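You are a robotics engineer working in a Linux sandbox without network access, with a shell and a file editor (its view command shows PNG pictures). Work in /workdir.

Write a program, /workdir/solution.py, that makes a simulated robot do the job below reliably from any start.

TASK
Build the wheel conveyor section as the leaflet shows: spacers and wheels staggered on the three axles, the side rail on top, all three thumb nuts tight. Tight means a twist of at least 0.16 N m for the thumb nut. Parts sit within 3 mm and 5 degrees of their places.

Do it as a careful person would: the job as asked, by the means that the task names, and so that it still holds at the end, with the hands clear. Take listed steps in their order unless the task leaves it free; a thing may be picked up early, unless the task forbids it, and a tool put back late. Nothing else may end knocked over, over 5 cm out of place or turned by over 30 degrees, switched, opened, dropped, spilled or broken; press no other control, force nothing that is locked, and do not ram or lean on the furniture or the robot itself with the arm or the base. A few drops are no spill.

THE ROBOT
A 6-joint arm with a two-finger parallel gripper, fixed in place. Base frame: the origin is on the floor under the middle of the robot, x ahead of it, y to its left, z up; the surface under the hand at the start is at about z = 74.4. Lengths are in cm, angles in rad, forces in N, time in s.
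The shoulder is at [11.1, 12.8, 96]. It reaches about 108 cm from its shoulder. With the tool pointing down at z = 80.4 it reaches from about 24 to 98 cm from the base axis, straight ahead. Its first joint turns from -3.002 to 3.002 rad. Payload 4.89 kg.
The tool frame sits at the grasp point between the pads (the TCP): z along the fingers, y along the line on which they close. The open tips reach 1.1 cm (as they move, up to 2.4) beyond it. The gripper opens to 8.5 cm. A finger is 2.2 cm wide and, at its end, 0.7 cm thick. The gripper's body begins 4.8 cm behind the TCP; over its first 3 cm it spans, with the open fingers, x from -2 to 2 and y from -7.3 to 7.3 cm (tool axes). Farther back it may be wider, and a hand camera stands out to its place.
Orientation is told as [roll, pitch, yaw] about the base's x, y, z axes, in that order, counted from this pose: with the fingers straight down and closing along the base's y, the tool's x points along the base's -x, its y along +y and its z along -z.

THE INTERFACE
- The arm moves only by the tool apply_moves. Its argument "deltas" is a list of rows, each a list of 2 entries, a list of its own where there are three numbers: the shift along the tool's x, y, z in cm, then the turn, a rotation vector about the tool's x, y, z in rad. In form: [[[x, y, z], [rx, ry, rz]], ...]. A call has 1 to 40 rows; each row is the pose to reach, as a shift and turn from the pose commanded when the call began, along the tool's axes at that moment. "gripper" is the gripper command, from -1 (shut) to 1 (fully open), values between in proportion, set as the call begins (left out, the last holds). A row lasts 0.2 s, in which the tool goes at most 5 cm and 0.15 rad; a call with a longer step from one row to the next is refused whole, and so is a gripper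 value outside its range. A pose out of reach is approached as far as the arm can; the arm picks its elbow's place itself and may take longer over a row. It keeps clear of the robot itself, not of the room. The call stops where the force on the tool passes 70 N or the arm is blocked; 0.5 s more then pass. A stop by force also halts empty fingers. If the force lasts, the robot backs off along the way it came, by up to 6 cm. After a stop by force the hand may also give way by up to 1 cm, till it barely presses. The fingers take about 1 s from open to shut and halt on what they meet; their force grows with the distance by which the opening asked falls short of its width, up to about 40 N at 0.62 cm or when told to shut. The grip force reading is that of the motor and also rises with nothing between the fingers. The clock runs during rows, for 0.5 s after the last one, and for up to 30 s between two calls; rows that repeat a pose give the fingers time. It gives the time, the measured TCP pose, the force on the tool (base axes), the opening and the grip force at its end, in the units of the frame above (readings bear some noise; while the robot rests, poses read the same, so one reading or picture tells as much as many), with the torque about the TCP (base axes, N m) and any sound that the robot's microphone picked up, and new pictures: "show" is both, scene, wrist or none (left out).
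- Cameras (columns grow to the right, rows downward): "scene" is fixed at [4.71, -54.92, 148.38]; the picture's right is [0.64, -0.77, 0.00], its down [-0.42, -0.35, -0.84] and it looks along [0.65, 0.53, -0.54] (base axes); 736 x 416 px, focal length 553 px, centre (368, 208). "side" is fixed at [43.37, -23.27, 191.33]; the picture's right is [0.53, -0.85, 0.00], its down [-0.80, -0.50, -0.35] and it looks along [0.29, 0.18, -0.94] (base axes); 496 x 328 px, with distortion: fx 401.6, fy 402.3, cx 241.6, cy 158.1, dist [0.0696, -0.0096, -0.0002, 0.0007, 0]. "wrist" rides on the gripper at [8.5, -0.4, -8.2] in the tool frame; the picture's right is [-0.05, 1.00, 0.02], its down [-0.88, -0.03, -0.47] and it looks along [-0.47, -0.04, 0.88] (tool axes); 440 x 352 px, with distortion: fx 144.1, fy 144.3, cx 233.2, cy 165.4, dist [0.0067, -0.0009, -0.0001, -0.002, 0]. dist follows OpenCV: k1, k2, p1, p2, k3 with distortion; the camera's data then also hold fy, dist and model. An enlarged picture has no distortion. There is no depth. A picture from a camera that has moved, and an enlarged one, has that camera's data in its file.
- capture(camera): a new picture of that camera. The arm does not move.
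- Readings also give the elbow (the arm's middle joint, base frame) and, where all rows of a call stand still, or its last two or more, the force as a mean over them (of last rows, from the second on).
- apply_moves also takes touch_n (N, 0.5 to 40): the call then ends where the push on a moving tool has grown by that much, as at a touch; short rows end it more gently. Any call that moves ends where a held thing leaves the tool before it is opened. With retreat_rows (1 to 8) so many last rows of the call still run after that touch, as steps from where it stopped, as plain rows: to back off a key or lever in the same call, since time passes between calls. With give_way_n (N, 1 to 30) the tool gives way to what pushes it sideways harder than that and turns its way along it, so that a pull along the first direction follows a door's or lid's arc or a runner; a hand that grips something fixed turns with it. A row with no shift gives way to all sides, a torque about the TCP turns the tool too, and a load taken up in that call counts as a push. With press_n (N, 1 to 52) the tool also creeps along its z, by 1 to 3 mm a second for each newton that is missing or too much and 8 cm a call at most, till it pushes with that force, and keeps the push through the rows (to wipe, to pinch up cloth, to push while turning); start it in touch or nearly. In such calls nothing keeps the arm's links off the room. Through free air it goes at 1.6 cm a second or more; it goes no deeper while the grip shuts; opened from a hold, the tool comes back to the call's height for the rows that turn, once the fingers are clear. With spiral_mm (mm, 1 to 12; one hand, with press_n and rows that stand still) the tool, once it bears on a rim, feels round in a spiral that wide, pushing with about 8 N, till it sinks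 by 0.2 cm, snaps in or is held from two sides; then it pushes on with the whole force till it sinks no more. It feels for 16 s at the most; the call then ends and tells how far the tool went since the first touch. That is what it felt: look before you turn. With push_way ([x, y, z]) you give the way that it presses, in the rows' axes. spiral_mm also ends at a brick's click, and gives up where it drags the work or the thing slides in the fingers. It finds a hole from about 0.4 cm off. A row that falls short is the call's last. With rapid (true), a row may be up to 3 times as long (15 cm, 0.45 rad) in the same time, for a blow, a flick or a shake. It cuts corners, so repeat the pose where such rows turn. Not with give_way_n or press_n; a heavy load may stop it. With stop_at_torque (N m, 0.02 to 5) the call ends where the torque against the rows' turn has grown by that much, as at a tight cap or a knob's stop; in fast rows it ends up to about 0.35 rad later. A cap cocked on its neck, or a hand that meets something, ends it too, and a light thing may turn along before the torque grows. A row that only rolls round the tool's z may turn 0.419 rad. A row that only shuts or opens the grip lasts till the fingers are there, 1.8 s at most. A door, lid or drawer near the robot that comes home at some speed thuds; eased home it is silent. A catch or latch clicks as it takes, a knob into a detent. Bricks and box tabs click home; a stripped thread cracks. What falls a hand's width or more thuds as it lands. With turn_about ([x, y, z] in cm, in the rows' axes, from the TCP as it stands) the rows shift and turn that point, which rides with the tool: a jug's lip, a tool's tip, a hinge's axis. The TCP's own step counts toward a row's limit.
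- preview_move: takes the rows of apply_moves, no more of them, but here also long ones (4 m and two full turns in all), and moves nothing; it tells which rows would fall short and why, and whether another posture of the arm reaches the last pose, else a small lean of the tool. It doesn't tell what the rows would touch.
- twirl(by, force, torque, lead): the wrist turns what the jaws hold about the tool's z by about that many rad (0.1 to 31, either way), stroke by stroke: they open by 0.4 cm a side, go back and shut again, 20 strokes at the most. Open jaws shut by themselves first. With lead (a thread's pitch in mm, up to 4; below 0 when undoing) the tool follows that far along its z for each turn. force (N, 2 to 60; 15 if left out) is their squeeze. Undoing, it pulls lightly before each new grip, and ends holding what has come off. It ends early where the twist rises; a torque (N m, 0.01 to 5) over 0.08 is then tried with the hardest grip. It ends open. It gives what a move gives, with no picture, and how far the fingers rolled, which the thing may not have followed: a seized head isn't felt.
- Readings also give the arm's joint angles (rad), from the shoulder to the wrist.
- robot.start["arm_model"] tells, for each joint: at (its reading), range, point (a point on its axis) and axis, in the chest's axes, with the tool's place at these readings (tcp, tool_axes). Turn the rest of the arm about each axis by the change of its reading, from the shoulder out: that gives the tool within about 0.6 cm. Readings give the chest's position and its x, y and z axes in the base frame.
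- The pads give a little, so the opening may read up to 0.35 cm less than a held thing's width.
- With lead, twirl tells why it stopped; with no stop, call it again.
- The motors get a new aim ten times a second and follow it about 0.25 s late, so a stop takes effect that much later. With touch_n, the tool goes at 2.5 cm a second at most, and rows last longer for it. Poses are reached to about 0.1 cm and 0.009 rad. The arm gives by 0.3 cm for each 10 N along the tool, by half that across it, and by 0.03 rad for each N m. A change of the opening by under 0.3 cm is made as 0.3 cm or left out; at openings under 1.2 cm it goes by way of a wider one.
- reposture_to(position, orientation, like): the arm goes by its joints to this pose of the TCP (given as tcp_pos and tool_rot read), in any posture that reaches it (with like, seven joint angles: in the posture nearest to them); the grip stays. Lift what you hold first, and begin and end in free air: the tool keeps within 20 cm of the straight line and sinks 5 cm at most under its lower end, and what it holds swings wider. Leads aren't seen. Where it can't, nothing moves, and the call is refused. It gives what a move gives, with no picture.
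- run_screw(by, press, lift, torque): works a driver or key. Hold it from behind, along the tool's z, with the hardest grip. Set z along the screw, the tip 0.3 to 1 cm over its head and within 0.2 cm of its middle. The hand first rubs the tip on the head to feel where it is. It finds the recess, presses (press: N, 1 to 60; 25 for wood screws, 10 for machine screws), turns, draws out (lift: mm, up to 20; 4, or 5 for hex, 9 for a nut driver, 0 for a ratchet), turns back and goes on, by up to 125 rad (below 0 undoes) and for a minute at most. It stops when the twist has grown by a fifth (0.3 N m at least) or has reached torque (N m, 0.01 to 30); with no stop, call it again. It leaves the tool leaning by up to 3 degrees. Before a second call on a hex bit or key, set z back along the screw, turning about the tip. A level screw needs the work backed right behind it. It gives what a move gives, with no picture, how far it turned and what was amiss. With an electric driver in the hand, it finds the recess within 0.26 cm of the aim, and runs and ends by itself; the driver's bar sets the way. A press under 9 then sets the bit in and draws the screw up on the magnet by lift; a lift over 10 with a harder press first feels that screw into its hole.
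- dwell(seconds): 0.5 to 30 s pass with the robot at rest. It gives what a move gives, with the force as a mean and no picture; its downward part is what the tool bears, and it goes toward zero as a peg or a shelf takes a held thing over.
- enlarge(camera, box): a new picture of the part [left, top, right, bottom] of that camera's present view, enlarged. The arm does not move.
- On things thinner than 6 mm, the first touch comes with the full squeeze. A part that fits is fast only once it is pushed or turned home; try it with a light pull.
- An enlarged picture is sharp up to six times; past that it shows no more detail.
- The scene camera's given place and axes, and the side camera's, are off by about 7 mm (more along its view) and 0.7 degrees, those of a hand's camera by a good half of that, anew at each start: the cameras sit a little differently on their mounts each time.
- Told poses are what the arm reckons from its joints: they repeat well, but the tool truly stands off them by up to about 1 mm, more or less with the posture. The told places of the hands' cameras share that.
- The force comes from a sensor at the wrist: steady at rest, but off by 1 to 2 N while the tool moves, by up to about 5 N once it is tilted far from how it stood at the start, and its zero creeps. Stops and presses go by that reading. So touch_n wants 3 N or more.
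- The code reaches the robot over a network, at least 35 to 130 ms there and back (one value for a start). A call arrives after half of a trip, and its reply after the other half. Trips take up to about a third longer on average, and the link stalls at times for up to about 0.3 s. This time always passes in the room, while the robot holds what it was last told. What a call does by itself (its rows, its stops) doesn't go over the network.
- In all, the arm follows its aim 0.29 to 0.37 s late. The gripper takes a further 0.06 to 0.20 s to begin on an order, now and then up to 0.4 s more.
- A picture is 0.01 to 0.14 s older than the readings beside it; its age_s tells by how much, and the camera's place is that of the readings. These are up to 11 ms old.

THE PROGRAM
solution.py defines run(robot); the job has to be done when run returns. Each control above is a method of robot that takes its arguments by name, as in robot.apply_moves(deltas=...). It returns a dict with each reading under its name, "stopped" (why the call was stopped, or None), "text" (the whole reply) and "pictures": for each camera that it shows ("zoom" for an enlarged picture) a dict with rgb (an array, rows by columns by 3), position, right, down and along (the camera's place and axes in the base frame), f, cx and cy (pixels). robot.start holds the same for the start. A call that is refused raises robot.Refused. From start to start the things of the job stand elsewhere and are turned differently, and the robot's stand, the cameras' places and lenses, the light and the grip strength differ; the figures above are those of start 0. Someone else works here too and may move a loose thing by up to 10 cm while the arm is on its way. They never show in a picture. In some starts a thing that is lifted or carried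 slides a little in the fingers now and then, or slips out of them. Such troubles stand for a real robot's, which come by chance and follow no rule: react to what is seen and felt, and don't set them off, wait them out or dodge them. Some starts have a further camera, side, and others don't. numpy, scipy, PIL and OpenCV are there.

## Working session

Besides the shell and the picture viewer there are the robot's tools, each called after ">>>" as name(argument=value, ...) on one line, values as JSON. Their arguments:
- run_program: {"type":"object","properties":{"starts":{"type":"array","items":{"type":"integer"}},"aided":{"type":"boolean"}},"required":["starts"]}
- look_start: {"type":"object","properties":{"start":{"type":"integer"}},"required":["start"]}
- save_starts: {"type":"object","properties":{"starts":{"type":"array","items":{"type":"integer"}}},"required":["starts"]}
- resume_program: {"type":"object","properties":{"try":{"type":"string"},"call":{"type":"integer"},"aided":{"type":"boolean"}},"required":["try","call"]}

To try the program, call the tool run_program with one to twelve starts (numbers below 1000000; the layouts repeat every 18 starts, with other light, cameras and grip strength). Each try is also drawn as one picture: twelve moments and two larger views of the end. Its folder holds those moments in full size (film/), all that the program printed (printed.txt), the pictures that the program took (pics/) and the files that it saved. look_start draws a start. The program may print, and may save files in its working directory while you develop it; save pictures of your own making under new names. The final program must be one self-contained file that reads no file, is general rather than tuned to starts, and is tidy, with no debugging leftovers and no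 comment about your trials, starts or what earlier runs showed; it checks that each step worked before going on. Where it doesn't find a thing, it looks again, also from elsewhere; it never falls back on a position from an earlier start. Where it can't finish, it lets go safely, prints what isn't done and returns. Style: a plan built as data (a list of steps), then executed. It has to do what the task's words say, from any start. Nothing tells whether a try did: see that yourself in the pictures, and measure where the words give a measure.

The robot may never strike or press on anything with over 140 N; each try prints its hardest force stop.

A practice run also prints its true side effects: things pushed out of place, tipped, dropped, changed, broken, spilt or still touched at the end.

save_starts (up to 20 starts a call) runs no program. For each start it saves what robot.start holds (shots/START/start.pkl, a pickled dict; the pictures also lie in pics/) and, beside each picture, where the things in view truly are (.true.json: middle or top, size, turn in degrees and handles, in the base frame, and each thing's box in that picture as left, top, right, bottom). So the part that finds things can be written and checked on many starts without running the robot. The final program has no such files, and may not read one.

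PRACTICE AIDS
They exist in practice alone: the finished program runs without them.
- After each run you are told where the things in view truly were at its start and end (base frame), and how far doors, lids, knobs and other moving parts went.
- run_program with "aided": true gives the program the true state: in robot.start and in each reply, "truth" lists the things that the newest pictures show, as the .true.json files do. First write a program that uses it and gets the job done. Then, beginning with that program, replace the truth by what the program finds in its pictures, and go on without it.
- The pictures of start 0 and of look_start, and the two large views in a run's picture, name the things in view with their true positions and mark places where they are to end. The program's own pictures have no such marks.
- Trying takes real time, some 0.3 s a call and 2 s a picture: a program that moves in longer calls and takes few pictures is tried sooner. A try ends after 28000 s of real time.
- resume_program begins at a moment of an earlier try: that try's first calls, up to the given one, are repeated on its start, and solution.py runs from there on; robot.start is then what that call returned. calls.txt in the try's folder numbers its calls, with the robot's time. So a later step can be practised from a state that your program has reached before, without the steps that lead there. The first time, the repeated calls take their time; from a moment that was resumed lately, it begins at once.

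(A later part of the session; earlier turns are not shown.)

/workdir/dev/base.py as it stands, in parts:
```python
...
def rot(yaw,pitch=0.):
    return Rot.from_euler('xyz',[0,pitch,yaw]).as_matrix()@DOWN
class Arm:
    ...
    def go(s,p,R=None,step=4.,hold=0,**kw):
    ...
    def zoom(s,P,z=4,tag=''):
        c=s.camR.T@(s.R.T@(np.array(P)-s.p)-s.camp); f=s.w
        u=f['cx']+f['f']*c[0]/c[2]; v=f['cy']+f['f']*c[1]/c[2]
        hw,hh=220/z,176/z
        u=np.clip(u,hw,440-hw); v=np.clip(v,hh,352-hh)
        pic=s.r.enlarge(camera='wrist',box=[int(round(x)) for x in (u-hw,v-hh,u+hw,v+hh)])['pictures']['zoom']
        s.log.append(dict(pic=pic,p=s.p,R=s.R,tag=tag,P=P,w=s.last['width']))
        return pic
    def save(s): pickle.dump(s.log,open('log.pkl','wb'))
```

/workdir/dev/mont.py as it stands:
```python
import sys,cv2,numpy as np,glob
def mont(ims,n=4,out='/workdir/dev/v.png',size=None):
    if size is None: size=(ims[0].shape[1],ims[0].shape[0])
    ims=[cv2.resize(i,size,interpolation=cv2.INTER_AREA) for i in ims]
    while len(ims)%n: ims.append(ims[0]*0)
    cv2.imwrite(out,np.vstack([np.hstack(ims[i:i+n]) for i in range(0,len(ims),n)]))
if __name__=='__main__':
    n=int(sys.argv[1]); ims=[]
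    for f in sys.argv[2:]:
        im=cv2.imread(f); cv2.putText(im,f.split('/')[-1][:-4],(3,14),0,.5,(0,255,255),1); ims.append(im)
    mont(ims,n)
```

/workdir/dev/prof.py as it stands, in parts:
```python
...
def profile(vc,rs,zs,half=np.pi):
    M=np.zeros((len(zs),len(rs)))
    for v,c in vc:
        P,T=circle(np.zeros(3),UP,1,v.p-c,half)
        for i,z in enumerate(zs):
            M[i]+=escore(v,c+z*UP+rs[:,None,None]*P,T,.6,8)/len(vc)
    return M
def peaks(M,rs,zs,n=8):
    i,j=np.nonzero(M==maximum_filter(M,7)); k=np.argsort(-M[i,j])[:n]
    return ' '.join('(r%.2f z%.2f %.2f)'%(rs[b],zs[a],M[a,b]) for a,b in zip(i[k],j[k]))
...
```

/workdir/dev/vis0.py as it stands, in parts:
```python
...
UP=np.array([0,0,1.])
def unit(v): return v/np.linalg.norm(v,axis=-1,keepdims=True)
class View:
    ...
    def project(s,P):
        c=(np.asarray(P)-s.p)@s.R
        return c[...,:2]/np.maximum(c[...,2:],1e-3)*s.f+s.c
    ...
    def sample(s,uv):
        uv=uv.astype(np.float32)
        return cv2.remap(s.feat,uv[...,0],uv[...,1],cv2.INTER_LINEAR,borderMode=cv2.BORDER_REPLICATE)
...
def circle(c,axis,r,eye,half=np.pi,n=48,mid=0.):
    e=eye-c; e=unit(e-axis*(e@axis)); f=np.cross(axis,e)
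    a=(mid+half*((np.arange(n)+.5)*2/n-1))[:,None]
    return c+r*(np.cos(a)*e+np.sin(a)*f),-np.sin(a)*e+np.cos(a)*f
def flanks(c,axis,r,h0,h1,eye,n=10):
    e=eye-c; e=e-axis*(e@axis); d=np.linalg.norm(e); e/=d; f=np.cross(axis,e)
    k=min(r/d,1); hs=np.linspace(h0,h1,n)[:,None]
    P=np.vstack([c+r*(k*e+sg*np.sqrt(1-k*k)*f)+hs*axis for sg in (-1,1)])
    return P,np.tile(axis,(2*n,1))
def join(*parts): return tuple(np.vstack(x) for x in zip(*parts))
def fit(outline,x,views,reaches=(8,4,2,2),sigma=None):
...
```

```bash
cd /workdir; cut -c1-420 runs/008_start26/log.txt
```

```text
sh 0 q 1.0 0.92 off [0.15 0.02 1.1 ] w 1.9 err [ 0.04 -0.1  -0.11] call 14
  in [ 0.03 -0.15  2.73] bottom above level 16.13 [-0.7, -0.4, 0.3] ['stops so far: 2, the hardest at 70 N', "stopped in row 3: the force on the tool changed by as much as was asked; the commanded pose now lies on the row's line, as far along as the tool got"]
  open ['stops so far: 2, the hardest at 70 N']
lo 1 q 1.0 0.2 off [ 0.05  0.   -1.52] w 1.9 err [-0.06  0.07  0.01] call 27
  in [-0.05  0.08 -3.99] bottom above level 9.4 [-0.4, 0.5, 0.2] ['stops so far: 2, the hardest at 70 N']
  open ['heard: thud', 'stops so far: 2, the hardest at 70 N']
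sh 2 q 1.0 0.29 off [-0.05 -0.04  1.08] w 1.87 err [ 0.01  0.07 -0.02] call 40
  in [0.01 0.03 2.39] bottom above level 15.78 [-0.1, 0.5, 1.2] ['stops so far: 2, the hardest at 70 N', "stopped in row 4: the force on the tool changed by as much as was asked; the commanded pose now lies on the row's line, as far along as the tool got"]
  open ['stops so far: 2, the hardest at 70 N']
sk 0 q 1.0 1.0 off [ 0.1  -0.    0.57] w 5.03 err [-0.01 -0.03  0.02] call 53
  in [-0.01 -0.02  2.29] bottom above level 14.48 [-0.1, 0.0, 0.0] ['stops so far: 2, the hardest at 70 N', "stopped in row 4: the force on the tool changed by as much as was asked; the commanded pose now lies on the row's line, as far along as the tool got"]
  open ['heard: thud, thud', 'stops so far: 2, the hardest at 70 N']
sk 1 q 1.0 1.0 off [0.1  0.03 0.57] w 5.13 err [ 0.  0. -0.] call 66
  in [-0.02 -0.04 -3.91] bottom above level 5.67 [1.2, -2.9, 1.9] ['stops so far: 2, the hardest at 70 N']
  open ['stops so far: 2, the hardest at 70 N']
sk 2 q 1.0 1.0 off [-0.03  0.03  0.57] w 5.17 err [-0.02  0.01  0.06] call 79
  in [-0.01  0.04  0.65] bottom above level 12.83 [0.0, 0.2, 1.0] ['stops so far: 2, the hardest at 70 N', "stopped in row 8: the force on the tool changed by as much as was asked; the commanded pose now lies on the row's line, as far along as the tool got"]
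  open ['stops so far: 2, the hardest at 70 N']
lo 0 q 1.0 1.0 off [-0.02 -0.   -1.52] w 1.9 err [-0.02 -0.02  0.  ] call 92
  in [ 0.01 -0.04 -4.02] bottom above level 6.13 [-0.3, -0.1, 0.2] ['stops so far: 2, the hardest at 70 N']
  open ['stops so far: 2, the hardest at 70 N']
lo 1 q 0.24 1.0 off [ 0.26 -0.05 -1.52] w 1.84 err [ 0.01 -0.08 -0.07] call 105
  in [ 0.01 -0.06 -4.05] bottom above level 3.49 [-0.3, -0.2, 0.3] ['stops so far: 2, the hardest at 70 N']
  open ['stops so far: 2, the hardest at 70 N']
lo 2 q 1.0 1.0 off [-0.08  0.01 -1.52] w 1.87 err [ 0.02 -0.04 -0.01] call 118
  in [ 0.02 -0.04  2.63] bottom above level 12.77 [0.1, -0.1, 1.3] ['stops so far: 2, the hardest at 70 N', "stopped in row 4: the force on the tool changed by as much as was asked; the commanded pose now lies on the row's line, as far along as the tool got"]
  open ['stops so far: 2, the hardest at 70 N']
sk 0 q 1.0 1.0 off [-0.05 -0.01  0.57] w 5.17 err [0.02 0.04 0.01] call 131
  in [0.02 0.01 0.64] bottom above level 6.98 [-0.1, 0.4, 0.8] ['stops so far: 2, the hardest at 70 N', "stopped in row 8: the force on the tool changed by as much as was asked; the commanded pose now lies on the row's line, as far along as the tool got"]
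  open ['stops so far: 2, the hardest at 70 N']
sk 1 q 1.0 1.0 off [-0.08 -0.02  0.57] w 5.07 err [-0.02  0.04 -0.04] call 144
  in [ 0.01  0.03 -4.01] bottom above level -0.28 [-0.5, -0.1, 0.5] ['stops so far: 2, the hardest at 70 N']
  open ['stops so far: 2, the hardest at 70 N']
sk 2 q 1.0 1.0 off [0.29 0.01 0.57] w 5.13 err [-0.    0.05 -0.02] call 157
  in [-0.    0.05  2.47] bottom above level 8.8 [-0.1, 0.5, 1.1] ['stops so far: 2, the hardest at 70 N', "stopped in row 3: the force on the tool changed by as much as was asked; the commanded pose now lies on the row's line, as far along as the tool got"]
  open ['heard: thud', 'stops so far: 2, the hardest at 70 N']
lo 0 q 1.0 1.0 off [-0.06  0.05 -1.52] w 1.84 err [-0.01  0.07 -0.04] call 170
  in [ 0.02  0.05 -4.03] bottom above level 0.27 [-0.5, 0.0, 0.4] ['stops so far: 2, the hardest at 70 N']
  open ['stops so far: 2, the hardest at 70 N']
sh 1 q 1.0 0.23 off [-0.08  0.2   1.08] w 0.0 err [-0.03 -0.02 -0.06] call 183
  in [-0.01  0.02  2.37] bottom above level 4.06 [0.4, 0.4, 1.1] ['stops so far: 2, the hardest at 70 N', "stopped in row 4: the force on the tool changed by as much as was asked; the commanded pose now lies on the row's line, as far along as the tool got"]
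  open ['stops so far: 2, the hardest at 70 N']
lo 2 q 1.0 1.0 off [-0.02 -0.02 -1.52] w 1.9 err [-0.02 -0.04  0.04] call 196
  in [-0.02 -0.01 -3.99] bottom above level 0.3 [0.1, -0.4, 0.5] ['stops so far: 2, the hardest at 70 N']
  open ['stops so far: 2, the hardest at 70 N']
si 1 q 1.0 1.0 off [0.   0.01 1.3 ] w 3.23 err [-0.01 -0.03  0.05] call 209
  in [-0.01 -0.02 -0.4 ] bottom above level -0.22 [0.2, -0.4, -0.9] ['stops so far: 2, the hardest at 70 N']
  open ['stops so far: 2, the hardest at 70 N']
nu 1 q 1.0 1.0 off [-0.04  0.01  0.76] w 2.89 err [-0.04 -0.06  0.02] call 222
  touch [ 0.01  0.05 -0.63] [0.1, 0.3, 1.5] ['stops so far: 2, the hardest at 70 N', "stopped in row 9: the force on the tool changed by as much as was asked; the commanded pose now lies on the row's line, as far along as the tool got"]
  twirl [-0.03  0.04 -0.98] [0.014, 0.0, -1.316] 4.22 424.9 [0.4, -0.1, 0.3] [0.0, 0.07, -0.01] ['stops so far: 2, the hardest at 70 N', 'fingers rolled: 18.675', 'strokes: 7']
  twirl [ 0.01  0.04 -1.34] [0.0, 0.002, -1.316] 4.22 491.4 [-0.2, 0.3, -0.1] [-0.06, -0.03, -0.02] ['stops so far: 2, the hardest at 70 N', 'fingers rolled: 15.708', 'strokes: 6']
  twirl [-0.03  0.03 -1.54] [0.002, 0.019, 0.468] 4.22 552.4 [-0.4, 0.6, 0.4] [-0.1, -0.06, 0.0] ['stops so far: 2, the hardest at 70 N', 'fingers rolled: 11.345', 'strokes: 6', 'stopped: the twist at the wrist rose to the torque asked for']
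nu 0 q 1.0 1.0 off [ 0.01 -0.    0.76] w 2.89 err [ 0.02 -0.03  0.02] call 241
  touch [-0.03 -0.    0.03] [-0.2, 0.7, -0.2] ['stops so far: 2, the hardest at 70 N', "stopped in row 6: the force on the tool changed by as much as was asked; the commanded pose now lies on the row's line, as far along as the tool got"]
  twirl [ 0.01  0.03 -0.29] [0.005, -0.008, -1.506] 4.32 638.1 [-0.4, -0.1, 0.3] [-0.01, -0.06, -0.01] ['stops so far: 2, the hardest at 70 N', 'fingers rolled: 18.85', 'strokes: 7']
  twirl [ 0.04  0.04 -0.51] [-0.014, -0.007, -1.508] 4.22 703.9 [-0.4, 0.2, 0.0] [-0.06, -0.05, -0.02] ['stops so far: 2, the hardest at 70 N', 'fingers rolled: 15.708', 'strokes: 6']
  twirl [ 0.01 -0.01 -0.72] [0.002, 0.014, 0.496] 4.28 778.8 [-0.4, 0.5, -0.3] [-0.08, -0.06, -0.01] ['stops so far: 2, the hardest at 70 N', 'fingers rolled: 14.364', 'strokes: 7', 'stopped: the twist at the wrist rose to the torque asked for']
```

```bash
cd /workdir; cp runs/008_start26/log.pkl data/t26.pkl; python3 - <<'E'
import sys; sys.path.insert(0,'dev')
from mont import *
import pickle
L=pickle.load(open('data/t26.pkl','rb'))
ims=[e['pic']['rgb'][...,::-1].copy() for e in L[-11:]]
ims=[ims[i] for i in (0,1,4,6,9,10)]
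f=sorted(glob.glob('runs/008_start26/pics/*zoom.png'))[-1]; ims.append(cv2.imread(f)[:,100:620])
ims.append(cv2.imread(sorted(glob.glob('runs/008_start26/film/*'))[-1]))
mont(ims,4)
E
```

```text
(no output)
```

View /workdir/dev/v.png

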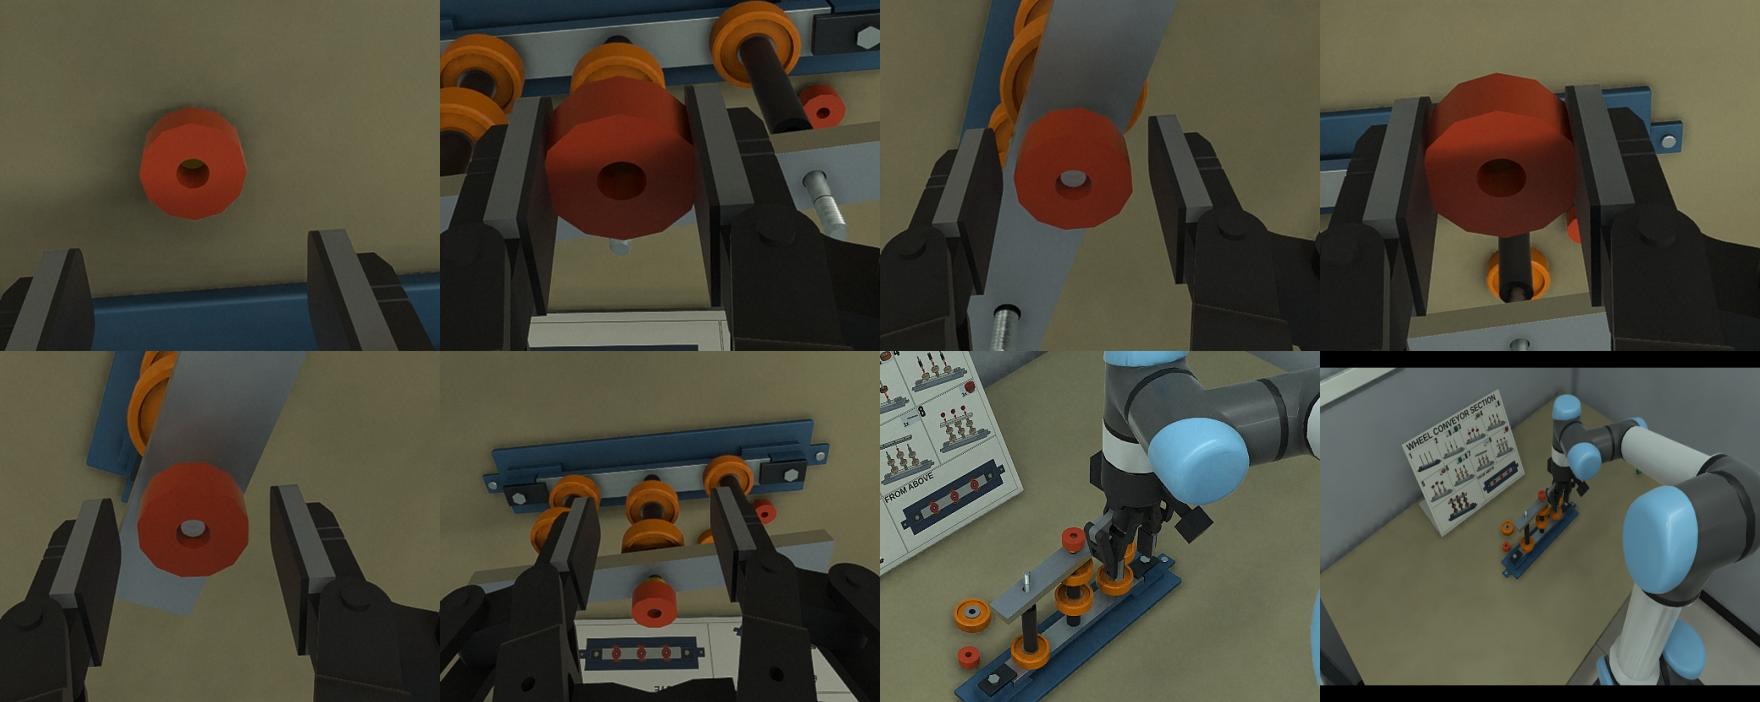

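```bash
cd /workdir && cat > solution.py <<'E'
import sys; sys.path.insert(0,'/workdir/dev')
from base import *
from vis0 import *
import base
base.print=lambda *a: None
def run(robot):
    out=open('log.txt','w')
    def pr(*a): print(*a,file=out,flush=True)
    a=Arm(robot); Z=UP; rng=np.random.default_rng(0)
    x,s,tips=pickle.load(open('/workdir/data/k26.pkl','rb')); z0=74.2; yaw=1.645; s=1.081
    sc=robot.start['pictures']['scene']; sv=View(sc)
    def szoom(P,z,tag):
        u,v=sv.project(P); hw,hh=368/z,208/z
        pic=robot.enlarge(camera='scene',box=[int(max(0,u-hw)),int(max(0,v-hh)),int(min(736,u+hw)),int(min(416,v+hh))])['pictures']['zoom']
        a.log.append(dict(pic=pic,p=a.p,R=a.R,tag=tag,w=a.last['width']))
    P=np.array([40,52,100.]); d=unit(P-sv.p); az=np.arctan2(d[1],d[0]); el=np.arcsin(-d[2]); pr('el',el,az)
    T=Rot.from_rotvec(np.array([-np.sin(az),np.cos(az),0])*min(el,.7)).as_matrix()
    a.go(P+8*Z,rot(.7))
    ys=sorted([(az+k*np.pi/2+np.pi-.7)%(2*np.pi)-np.pi+.7 for k in range(4)],key=lambda y:abs(y-.7))[:2]
    for y in ys:
        for w in (8.5,6.5,3.5):
            a.go(P,T@rot(y),gripper=w/4.25-1,hold=2); szoom(a.p-a.R[:,2]*9,2.6,'grip')
    a.go(P+8*Z,rot(yaw)); szoom(tips[1]-10*Z,4,'fixture'); szoom(tips[1]+[5,35,-5],3,'leaflet')
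    N=np.array([5,38.7,z0+1])
    for dy,pi,dz in ((0,0,6),(1.3,0,5),(-1.3,0,5),(-1.3,-.5,7),(-1.3,-.8,7),(-1.3,.3,6)):
        a.go(N+(dz+8)*Z,rot(yaw+dy,pi)); a.go(N+dz*Z-(a.R[:,2]*[8,8,0] if pi<0 else 0),hold=1); a.zoom(N,5,'nut')
    a.go(a.cp+20*Z); a.go(a.cp,rot(yaw))
    res=[]
    for k,P,R_,h,g in (('sk',[-19.9,51.9,z0],2.4,1.6,2.3),('lo',[23.2,39.8,z0],.9,3.8,3.5)):
        P=np.array(P); w=2*R_*s+1.6
        def outline(c,v):
            if k=='sk': return join(*[circle(c+zz*s*Z,Z,r*s,v.p) for r,zz in ((.445,1.6),(1.05,1.6),(1.99,1.6))],circle(c+.12*s*Z,Z,2.4*s,v.p,1))
            return join(circle(c+h*s*Z,Z,.445*s,v.p),circle(c+h*s*Z,Z,.9*s,v.p),circle(c,Z,.9*s,v.p,1.3),flanks(c,Z,.9*s,0,h*s,v.p))
        a.go(P+27*Z,rot(yaw),gripper=w/4.25-1); a.go(P+9*Z,hold=1)
        v=View(a.zoom(P+h/2*Z,4,'pre '+k),x); c,q=fit(outline,P,[v],(12,8,4,2)); pr('pre',c,q); P[:2]=c[:2]
        a.go(P+(g+1)*Z); a.go(P+g*Z,step=.5); r=a.go(P+g*Z,gripper=-1); pr('g',a.p[2]-z0); a.go(P+28*Z,hold=1)
        a.go(tips[1]+(g+1)*Z,hold=1)
        v=View(a.zoom(a.p-(g-h/2)*Z,4,'held '+k),x); c,q=fit(outline,a.p-g*Z,[v],(12,8,4,2,2)); off=a.R.T@(c-a.p); pr('held',off,q)
        for it in range(36):
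            o=np.r_[rng.uniform(-.17,.17,2),0]
            T=tips[1]-a.cR@off+o
            a.go(T+.4*Z,step=1); e0=a.p+a.R@off-tips[1]
            r=a.go(T-2.6*Z,step=.25,touch_n=6); e=a.p+a.R@off-tips[1]; F=r['ft_force']; e2=F2=None
            if r['stopped']:
                r2=a.go(a.cp-.3*Z,step=.15,hold=2); F2=r2['mean force']; e2=a.p+a.R@off-tips[1]
            res.append((k,e0,e,F,e2,F2))
            a.go(a.cp+(.5-e[2])*Z,step=1)
        v=View(a.zoom(a.p-(g-h/2)*Z,4,'held '+k),x); c,q=fit(outline,a.p-g*Z,[v],(12,8,4,2,2)); pr('held after',a.R.T@(c-a.p),q)
        a.go(a.cp+3*Z); a.go(P+28*Z); a.go(P+(g+1)*Z); a.go(P+g*Z,touch_n=4); a.go(a.cp,gripper=w/4.25-1); a.go(P+28*Z)
    pickle.dump(res,open('res.pkl','wb'))
    a.save()
E
```

```text
(no output)
```

>>> run_program(starts=[26], aided=true)

```text
start 26: the program ran to its end; ended at 524 s after 347 calls; force stops 0; side effects: none; picture: runs/009_start26/film.png
truly, at the start (base frame, cm): short spacer middle [62.6, 67.7, 74.9], turned 160.0 degrees; skate wheel middle [5.2, 76.2, 75.0], turned -48.0 degrees; long spacer middle [46.9, 69.5, 76.2], turned 158.0 degrees; skate wheel middle [-42.0, 60.3, 75.0], turned 86.0 degrees; long spacer middle [31.4, 64.2, 76.2], turned 16.0 degrees; long spacer middle [23.2, 39.8, 76.2], turned -133.0 degrees; skate wheel middle [-19.9, 51.9, 75.0], turned 120.0 degrees; long spacer middle [47.8, 44.0, 76.2], turned 88.0 degrees; skate wheel middle [60.1, 42.8, 75.0], turned 74.0 degrees; short spacer middle [12.1, 68.5, 74.9], turned 100.0 degrees; short spacer middle [55.5, 57.0, 74.9], turned -143.0 degrees; skate wheel middle [22.7, 73.9, 75.0], turned -160.0 degrees; long spacer middle [33.2, 74.3, 76.2], turned -116.0 degrees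; skate wheel middle [40.6, 67.5, 75.0], turned 180.0 degrees; long spacer middle [36.0, 59.1, 76.2], turned -98.0 degrees; side rail middle [-22.3, 69.4, 74.8], turned -6.0 degrees
truly, at the end (base frame, cm): short spacer middle [62.6, 67.7, 74.9], turned 160.0 degrees; skate wheel middle [5.2, 76.2, 75.0], turned -48.0 degrees; long spacer middle [46.9, 69.5, 76.2], turned 158.0 degrees; skate wheel middle [-42.0, 60.3, 75.0], turned 86.0 degrees; long spacer middle [31.4, 64.2, 76.2], turned 16.0 degrees; long spacer middle [23.2, 39.8, 76.2], turned -135.0 degrees; skate wheel middle [-19.8, 51.9, 75.0], turned 120.0 degrees; long spacer middle [47.8, 44.0, 76.2], turned 88.0 degrees; skate wheel middle [60.1, 42.8, 75.0], turned 74.0 degrees; short spacer middle [12.1, 68.5, 74.9], turned 100.0 degrees; short spacer middle [55.5, 57.0, 74.9], turned -143.0 degrees; skate wheel middle [22.7, 73.9, 75.0], turned -160.0 degrees; long spacer middle [33.2, 74.3, 76.2], turned -116.0 degrees; skate wheel middle [40.6, 67.5, 75.0], turned 180.0 degrees; long spacer middle [36.0, 59.1, 76.2], turned -98.0 degrees; side rail middle [-22.3, 69.4, 74.8], turned -6.0 degrees
```

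```bash
cd /workdir; cat runs/009_start26/log.txt; cp runs/009_start26/log.pkl data/g26.pkl; python3 - <<'E'
import pickle,numpy as np
R=pickle.load(open('runs/009_start26/res.pkl','rb'))
for k in ('sk','lo'):
  print(k)
  for _,e0,e,F,e2,F2 in sorted([r for r in R if r[0]==k],key=lambda r:np.hypot(*r[1][:2])):
    print('%3d %3d|%3d %3d %4d|'%(*(e0[:2]*100),*(e*100)), '%.0f %.0f %.0f'%tuple(F) if F2 is None else '-> %d F %.0f %.0f %.0f'%(e2[2]*100,*F2))
E
```

```text
el 0.6488346038900153 0.5748510736843079
pre [-19.90318377  51.87864007  74.1227107 ] 1.0
g 2.3499999999999943
held [ 0.06888743 -0.04111723  2.41112171] 0.9781813
held after [0.04301412 0.03439778 2.40887152] 0.92871714
pre [23.12595188 39.83389858 74.12541438] 0.93913054
g 3.5900000000000034
held [-0.01787207 -0.03339071  3.69398553] 0.85741705
held after [-0.00771923  0.03437755  3.63310525] 0.8966721
sk
  1   0| -2  -5 -171| -> -171 F -1 -1 7
  0   3|  1   5 -261| -0 0 -0
  1   5|  2   7 -174| -> -174 F -1 -1 7
 -7  -1| -3   1 -175| -> -175 F 2 -3 7
  6  -4|  8  -1 -265| -1 0 0
  6   6|  8   2 -258| -0 0 -0
 -1   8|  1   5 -176| -> -176 F -0 -1 7
  6  -6|  5  -4 -263| 0 0 0
 -6  -7|-13 -11   -1| -> -2 F -0 -1 7
 10   0| 15  -1 -173| -> -173 F -1 -1 7
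 -1  10|  0   7  -14| -> -38 F 2 -2 1
  5  -8|  3  -5 -255| -0 0 1
 -8  -6| -3  -3 -172| -> -172 F -1 -1 7
 -9  -5| -2  -5 -172| -> -173 F -1 -1 7
  2  11|  3   7 -173| -> -174 F -1 -1 7
 -4  11|  0   5  -10| -> -33 F 1 -3 1
 -9   8| -8  10   -2| -> -2 F -1 -1 7
 11  -5|  9  -2 -256| -0 0 0
-12   5|-19  14    0| -> 0 F -1 -1 7
-12   9|-12  11   -1| -> -2 F -1 -1 7
  5  14|  5   7   -9| -> -40 F -0 -0 -0
 12  -8|  9  -9 -170| -> -171 F -0 -1 7
 -4 -15| -2  -8 -173| -> -173 F 2 1 7
 -4  15| -6  15   -2| -> -2 F -1 -1 7
-13  -8|-17 -11   -1| -> -1 F -1 -1 7
-10  12| -5   1 -175| -> -175 F -1 -1 7
 11  12|  9  14    1| -> 1 F -1 -0 7
 12 -12|  5  -8 -174| -> -174 F -3 1 7
-11 -13| -3  -5 -175| -> -175 F 2 2 7
 -7 -16| -6 -15   -1| -> -2 F -1 -1 7
 16   9| 15   6  -10| -> -11 F -3 -4 8
 -1  18| -3  15    0| -> 0 F -1 -1 7
 14 -15|  9  -8 -173| -> -173 F -1 -0 7
 15 -15|  9 -12  -10| -> -40 F -0 0 -0
-16 -16|-15 -14    0| -> 0 F -1 -1 7
 16 -18| 23 -20    0| -> 0 F -0 -1 7
lo
  3   1|  4   3 -261| -0 -0 0
  3   0|  6   4 -267| 0 0 0
 -4  -2| -1  -2 -177| -> -178 F -1 -1 7
 -3  -3| -4  -5 -179| -> -180 F -0 -1 7
  5   2|  6   5 -262| -0 0 1
  4   3|  1   5 -257| 0 0 0
  4   4|  7   6 -261| 0 0 1
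 -7   1| -4   0 -179| -> -179 F -0 -1 7
 -4   7| -2   9 -175| -> -175 F -1 -1 7
  9   0| 10   6 -180| -> -181 F -0 -1 7
 -5  -7|  0  -5 -178| -> -179 F 2 1 7
 10  -1|  9   0 -179| -> -179 F -0 -1 7
  4 -10|  6  -6 -177| -> -177 F -2 1 7
-10   3| -3   3 -179| -> -179 F -0 -1 7
-10   3| -4   6 -177| -> -177 F 3 -1 7
 -8   8| -3   7 -177| -> -177 F 2 -3 7
 13  -3| 10  -6 -181| -> -181 F -0 -1 7
-13   2| -3   1 -178| -> -178 F -1 -1 7
 14   0| 11  -2 -175| -> -176 F -4 -1 8
  9  10|  8  11   -9| -> -42 F -0 -0 0
  1  14|  2  14  -14| -> -40 F 0 0 0
  9  11|  8  13  -10| -> -44 F 0 -0 -0
 -6  13|  0  14  -12| -> -43 F -0 -0 0
  4  15|  5  14  -10| -> -12 F -1 -2 6
  8  14|  9  11  -15| -> -40 F -0 -2 4
 -3 -16| -4 -15   -6| -> -6 F -0 -1 7
 14 -10|  9  -5  -17| -> -33 F -2 3 1
 16   9| 14   8  -10| -> -43 F -1 -0 -0
 16  -9| 10  -5 -178| -> -178 F 0 -0 7
-13  13| -3  11   -9| -> -9 F 2 -3 6
 11 -16| 12 -18   -7| -> -7 F 0 -1 7
 20   0| 13   2 -176| -> -176 F -0 -1 7
-16  15|-14  20   -2| -> -3 F -0 -1 7
  5 -22|  6 -20   -4| -> -4 F -0 -1 7
 15 -18| 13 -16   -4| -> -4 F 0 -1 7
-24   4|-24   3   -4| -> -4 F -0 -1 7
```

```bash
cd /workdir; python3 - <<'E'
import sys; sys.path.insert(0,'dev')
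from mont import *
from vis0 import *
L=pickle.load(open('data/g26.pkl','rb')); x,s,tips=pickle.load(open('data/k26.pkl','rb'))
ims=[]
for e in [e for e in L if e['tag']=='grip']:
    v=View(e['pic']); d=e['R'].T@unit(e['p']-v.p); ax=0 if abs(d[1])>abs(d[0]) else 1
    if ax==0 and e['w']<8: continue
    print(d.round(2),e['w'])
    A,B=np.meshgrid(np.arange(-10,14,.05) if ax==0 else np.arange(-12,12,.05),np.arange(-26,4,.05))
    G=e['p']+A[...,None]*e['R'][:,ax]+B[...,None]*e['R'][:,2]
    im=(255*(v.sample(v.project(G))/255)**.6).astype(np.uint8)[...,::-1].copy()
    for k in range(-12,14,2):
        u=int((k-A[0,0])/.05); cv2.line(im,(u,0),(u,599),(0,200,255) if k==0 else (160,160,90),1); cv2.putText(im,str(k),(u+1,595),0,.4,(0,0,255),1)
    for k in range(-26,4,2):
        u=int((k+26)/.05); cv2.line(im,(0,u),(479,u),(0,200,255) if k==0 else (160,160,90),1); cv2.putText(im,str(k),(0,u-1),0,.4,(0,0,255),1)
    ims.append(im)
top=np.hstack(ims)
b=np.hstack([cv2.resize(e['pic']['rgb'][40:310,85:355,::-1],(240,240)) for e in L if e['tag']=='nut']+[cv2.resize(e['pic']['rgb'][...,::-1],(480,240)) for e in L if e['tag']=='fixture'])
cv2.imwrite('dev/v.png',np.vstack([top,b]))
E
```

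```text
[-1.  0. -0.] 8.53
[-1.  0. -0.] 6.53
[-1.  0. -0.] 3.54
[ 0. -1.  0.] 8.53
```

View /workdir/dev/v.png

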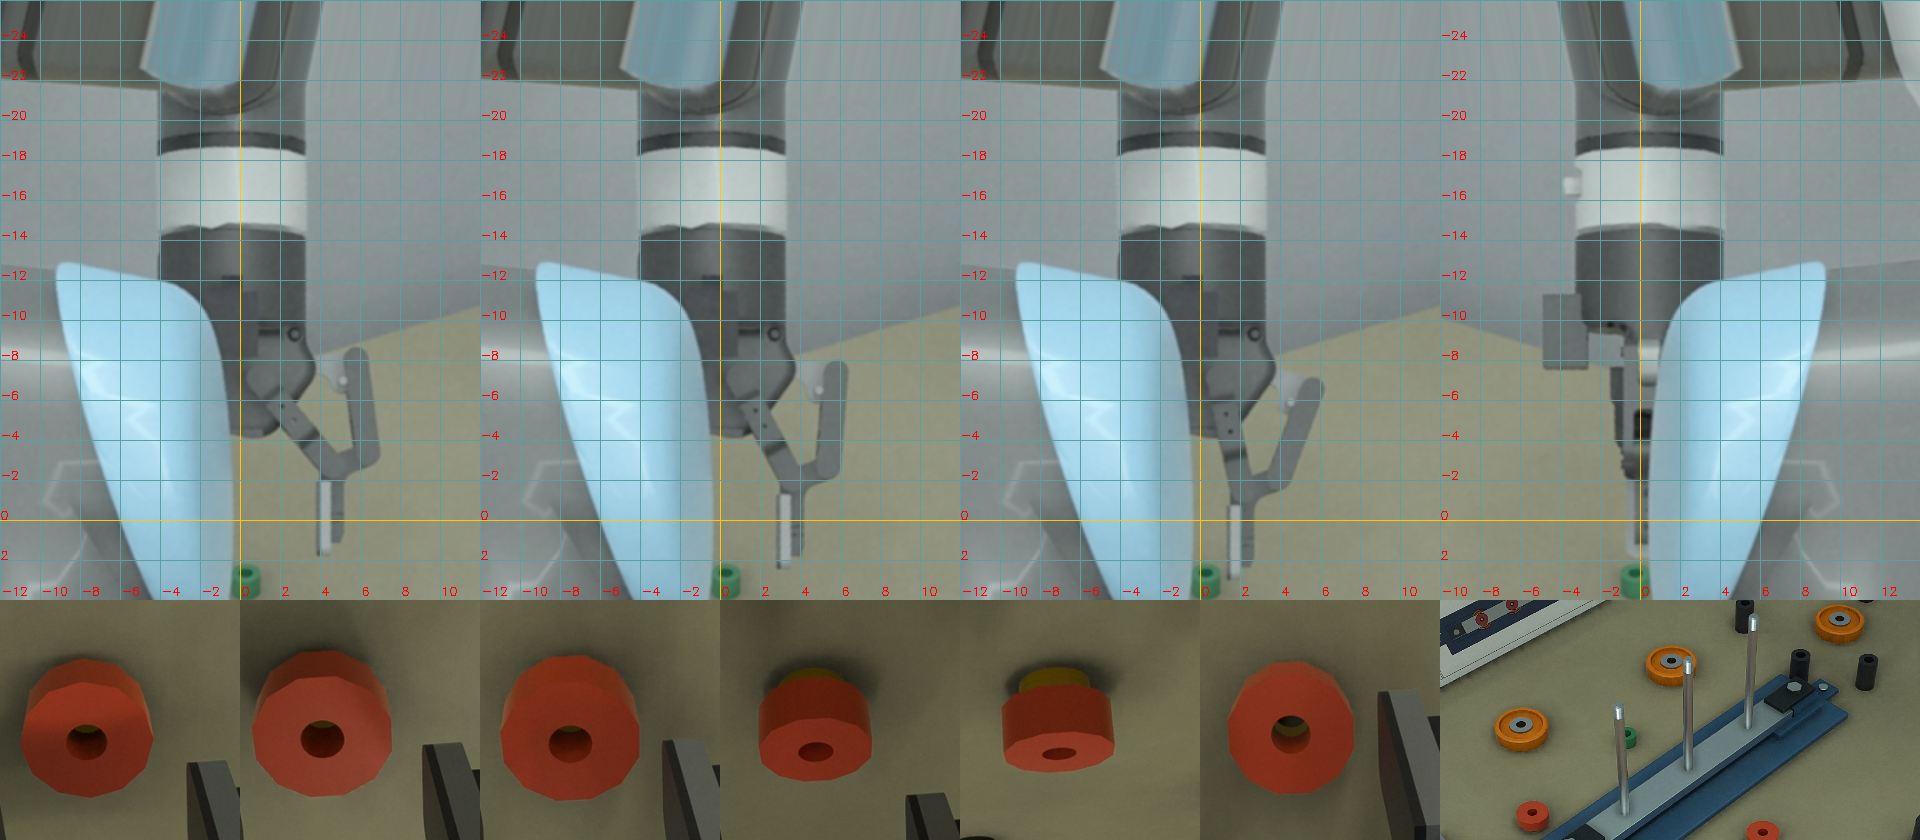

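```bash
cd /workdir && cat > solution.py <<'E'
import sys; sys.path.insert(0,'/workdir/dev')
from base import *
from vis0 import *
import base
base.print=lambda *a: None
def run(robot):
    a=Arm(robot); Z=UP
    sv=View(robot.start['pictures']['scene'])
    def szoom(P,z,tag):
        u,v=sv.project(P); hw,hh=368/z,208/z
        pic=robot.enlarge(camera='scene',box=[int(max(0,u-hw)),int(max(0,v-hh)),int(min(736,u+hw)),int(min(416,v+hh))])['pictures']['zoom']
        a.log.append(dict(pic=pic,p=a.p,R=a.R,tag=tag,w=a.last['width']))
    P=np.array([58,-18,100.]); d=unit(P-sv.p); az=np.arctan2(d[1],d[0]); el=np.arcsin(-d[2])
    T=Rot.from_rotvec(np.array([-np.sin(az),np.cos(az),0])*min(el,.7)).as_matrix()
    for y,w in ((az,8.5),(az,3),(az-np.pi/2,3),(az+np.pi/2,8.5)):
        a.go(P,T@rot(az)); a.go(P,T@rot(y),gripper=w/4.25-1,hold=2); szoom(a.p-a.R[:,2]*9,1.9,'grip')
    a.go(P,rot(0))
    for xy in ([55,10],[62,-35],[90,15]):
      for w in (0,3.4,6.4,8.5)[:4 if xy[0]==55 else 1]:
        a.go([*xy,100],gripper=w/4.25-1); a.go([*xy,78]); r=a.go([*xy,75],step=.1,touch_n=3); print(xy,r['width'],r['tcp_pos'][2],r['ft_force']); a.go([*xy,100])
    r=a.go([101,15,100]); print(r['text'][-330:],r['tcp_pos'],r['stopped']); r=robot.apply_moves(deltas=[[[5,0,0],[0,0,0]],[[10,0,0],[0,0,0]]]); print(r['tcp_pos'],r['tool_rot'])
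    a.save()
E
```

```text
(no output)
```

>>> run_program(starts=[0], aided=true)

```text
start 0: the program ran to its end; ended at 88 s after 41 calls; force stops 0; side effects: none; picture: runs/010_start0/film.png
truly, at the start (base frame, cm): short spacer middle [47.8, -8.2, 75.1], turned -64.0 degrees; skate wheel middle [72.4, -14.2, 75.2], turned 131.0 degrees; long spacer middle [80.2, -14.0, 76.3], turned 65.0 degrees; skate wheel middle [66.6, -5.0, 75.2], turned -138.0 degrees; long spacer middle [86.8, -16.0, 76.3], turned 146.0 degrees; long spacer middle [73.2, -22.8, 76.3], turned 98.0 degrees; skate wheel middle [76.9, 34.8, 75.2], turned -94.0 degrees; long spacer middle [85.3, 11.9, 76.3], turned -8.0 degrees; skate wheel middle [86.6, -34.3, 75.2], turned -83.0 degrees; short spacer middle [84.6, -27.0, 75.1], turned -67.0 degrees; short spacer middle [69.3, 32.7, 75.1], turned -163.0 degrees; skate wheel middle [73.1, 26.0, 75.2], turned -108.0 degrees; long spacer middle [72.3, -27.1, 76.3], turned 175.0 degrees; skate wheel middle [86.7, -1.1, 75.2], turned 71.0 degrees; long spacer middle [57.0, -11.1, 76.3], turned 59.0 degrees; side rail middle [91.0, 32.2, 75.0], turned 74.0 degrees
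truly, at the end (base frame, cm): short spacer middle [47.8, -8.2, 75.1], turned -64.0 degrees; skate wheel middle [72.4, -14.2, 75.2], turned 131.0 degrees; long spacer middle [80.2, -14.0, 76.3], turned 65.0 degrees; skate wheel middle [66.6, -5.0, 75.2], turned -138.0 degrees; long spacer middle [86.8, -16.0, 76.3], turned 146.0 degrees; long spacer middle [73.2, -22.8, 76.3], turned 98.0 degrees; skate wheel middle [76.9, 34.8, 75.2], turned -94.0 degrees; long spacer middle [85.3, 11.9, 76.3], turned -8.0 degrees; skate wheel middle [86.6, -34.3, 75.2], turned -83.0 degrees; short spacer middle [84.6, -27.0, 75.1], turned -67.0 degrees; short spacer middle [69.3, 32.7, 75.1], turned -163.0 degrees; skate wheel middle [73.1, 26.0, 75.2], turned -108.0 degrees; long spacer middle [72.3, -27.1, 76.3], turned 175.0 degrees; skate wheel middle [86.7, -1.1, 75.2], turned 71.0 degrees; long spacer middle [57.0, -11.1, 76.3], turned 59.0 degrees; side rail middle [91.0, 32.2, 75.0], turned 74.0 degrees
[55, 10] 0.0 76.81 [0.4, -0.1, -0.2]
[55, 10] 3.39 76.71 [0.1, 0.3, 0.0]
[55, 10] 6.4 76.2 [0.5, 0.1, 0.4]
[55, 10] 8.5 75.49 [0.2, -0.6, 0.8]
[62, -35] 0.0 76.8 [0.0, 0.1, 0.3]
[90, 15] 0.0 76.8 [0.6, 0.5, 0.5]

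elbow: [45.69, 1.41, 111.18]
out of reach, approached as far as the arm can: row 1 (row 1: joint 3 at its end (1 is at the shoulder); short by 1.2 cm and 0.0 rad)
joints allow a turn about the tool's z of: [2.967, -2.967]
chest position: [-0.0, -0.02, 95.98]
chest axes: [[1.0, 0.0, -0.0001], [0.0, 1.0, 0.0], [0.0001, 0.0, 1.0]] [92.56, 15.0, 99.98] None
[82.55, 14.98, 99.93] [0.002, -0.005, 0.0]
```

```bash
cd /workdir; python3 - <<'E'
import sys; sys.path.insert(0,'dev')
from prof import *
L=pickle.load(open('runs/010_start0/log.pkl','rb'))
ims=[]
for e in [e for e in L if e['tag']=='grip']:
    v=View(e['pic']); d=e['R'].T@unit(e['p']-v.p); ax=0 if abs(d[1])>abs(d[0]) else 1
    A,B=np.meshgrid(np.arange(-9,15,.05) if ax==0 else np.arange(-12,12,.05),np.arange(-26,4,.05))
    G=e['p']+A[...,None]*e['R'][:,ax]+B[...,None]*e['R'][:,2]
    im=(255*(v.sample(v.project(G))/255)**.6).astype(np.uint8)[...,::-1].copy()
    for k in range(-12,16,2):
        u=int((k-A[0,0])/.05); cv2.line(im,(u,0),(u,599),(0,200,255) if k==0 else (160,160,90),1); cv2.putText(im,str(k),(u+1,595),0,.4,(0,0,255),1)
    for k in range(-26,4,2):
        u=int((k+26)/.05); cv2.line(im,(0,u),(479,u),(0,200,255) if k==0 else (160,160,90),1); cv2.putText(im,str(k),(0,u-1),0,.4,(0,0,255),1)
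    ims.append(im)
cv2.imwrite('dev/v.png',np.hstack(ims))
L=pickle.load(open('data/g26.pkl','rb')); x,s,tips=pickle.load(open('data/k26.pkl','rb')); s=1.081
V=[View(e['pic'],x) for e in L if e['tag']=='nut']
c,q=fit(lambda c,v:circle(c[:3],UP,c[3],v.p),[5,38.7,76.1,.43],V,(12,8,4,2,2)); print('nut bore',c,q,(c[2]-74.15)/s,c[3]/s)
rs=np.arange(.3,1.7,.01); zs=np.arange(-2.4,.3,.02)
print(peaks(profile([(v,c[:3]) for v in V],rs,zs,1.2),rs/s,zs/s,5)); print(peaks(profile([(v,c[:3]) for v in V[3:5]],rs,zs,1.2),rs/s,zs/s,8))
E
```

```text
nut bore [ 5.068 38.771 76.192  0.464] 0.75 1.8887301990642285 0.4295555427014999
(r0.44 z0.02 0.79) (r1.38 z-1.20 0.62) (r1.39 z0.02 0.52) (r1.24 z-1.89 0.41) (r1.08 z-2.02 0.36)
(r0.44 z0.02 0.78) (r1.42 z0.04 0.65) (r1.39 z-1.18 0.59) (r0.92 z-1.87 0.57) (r0.28 z-2.22 0.45) (r0.68 z-2.13 0.43) (r0.58 z-2.22 0.43) (r0.51 z-2.11 0.41)
```

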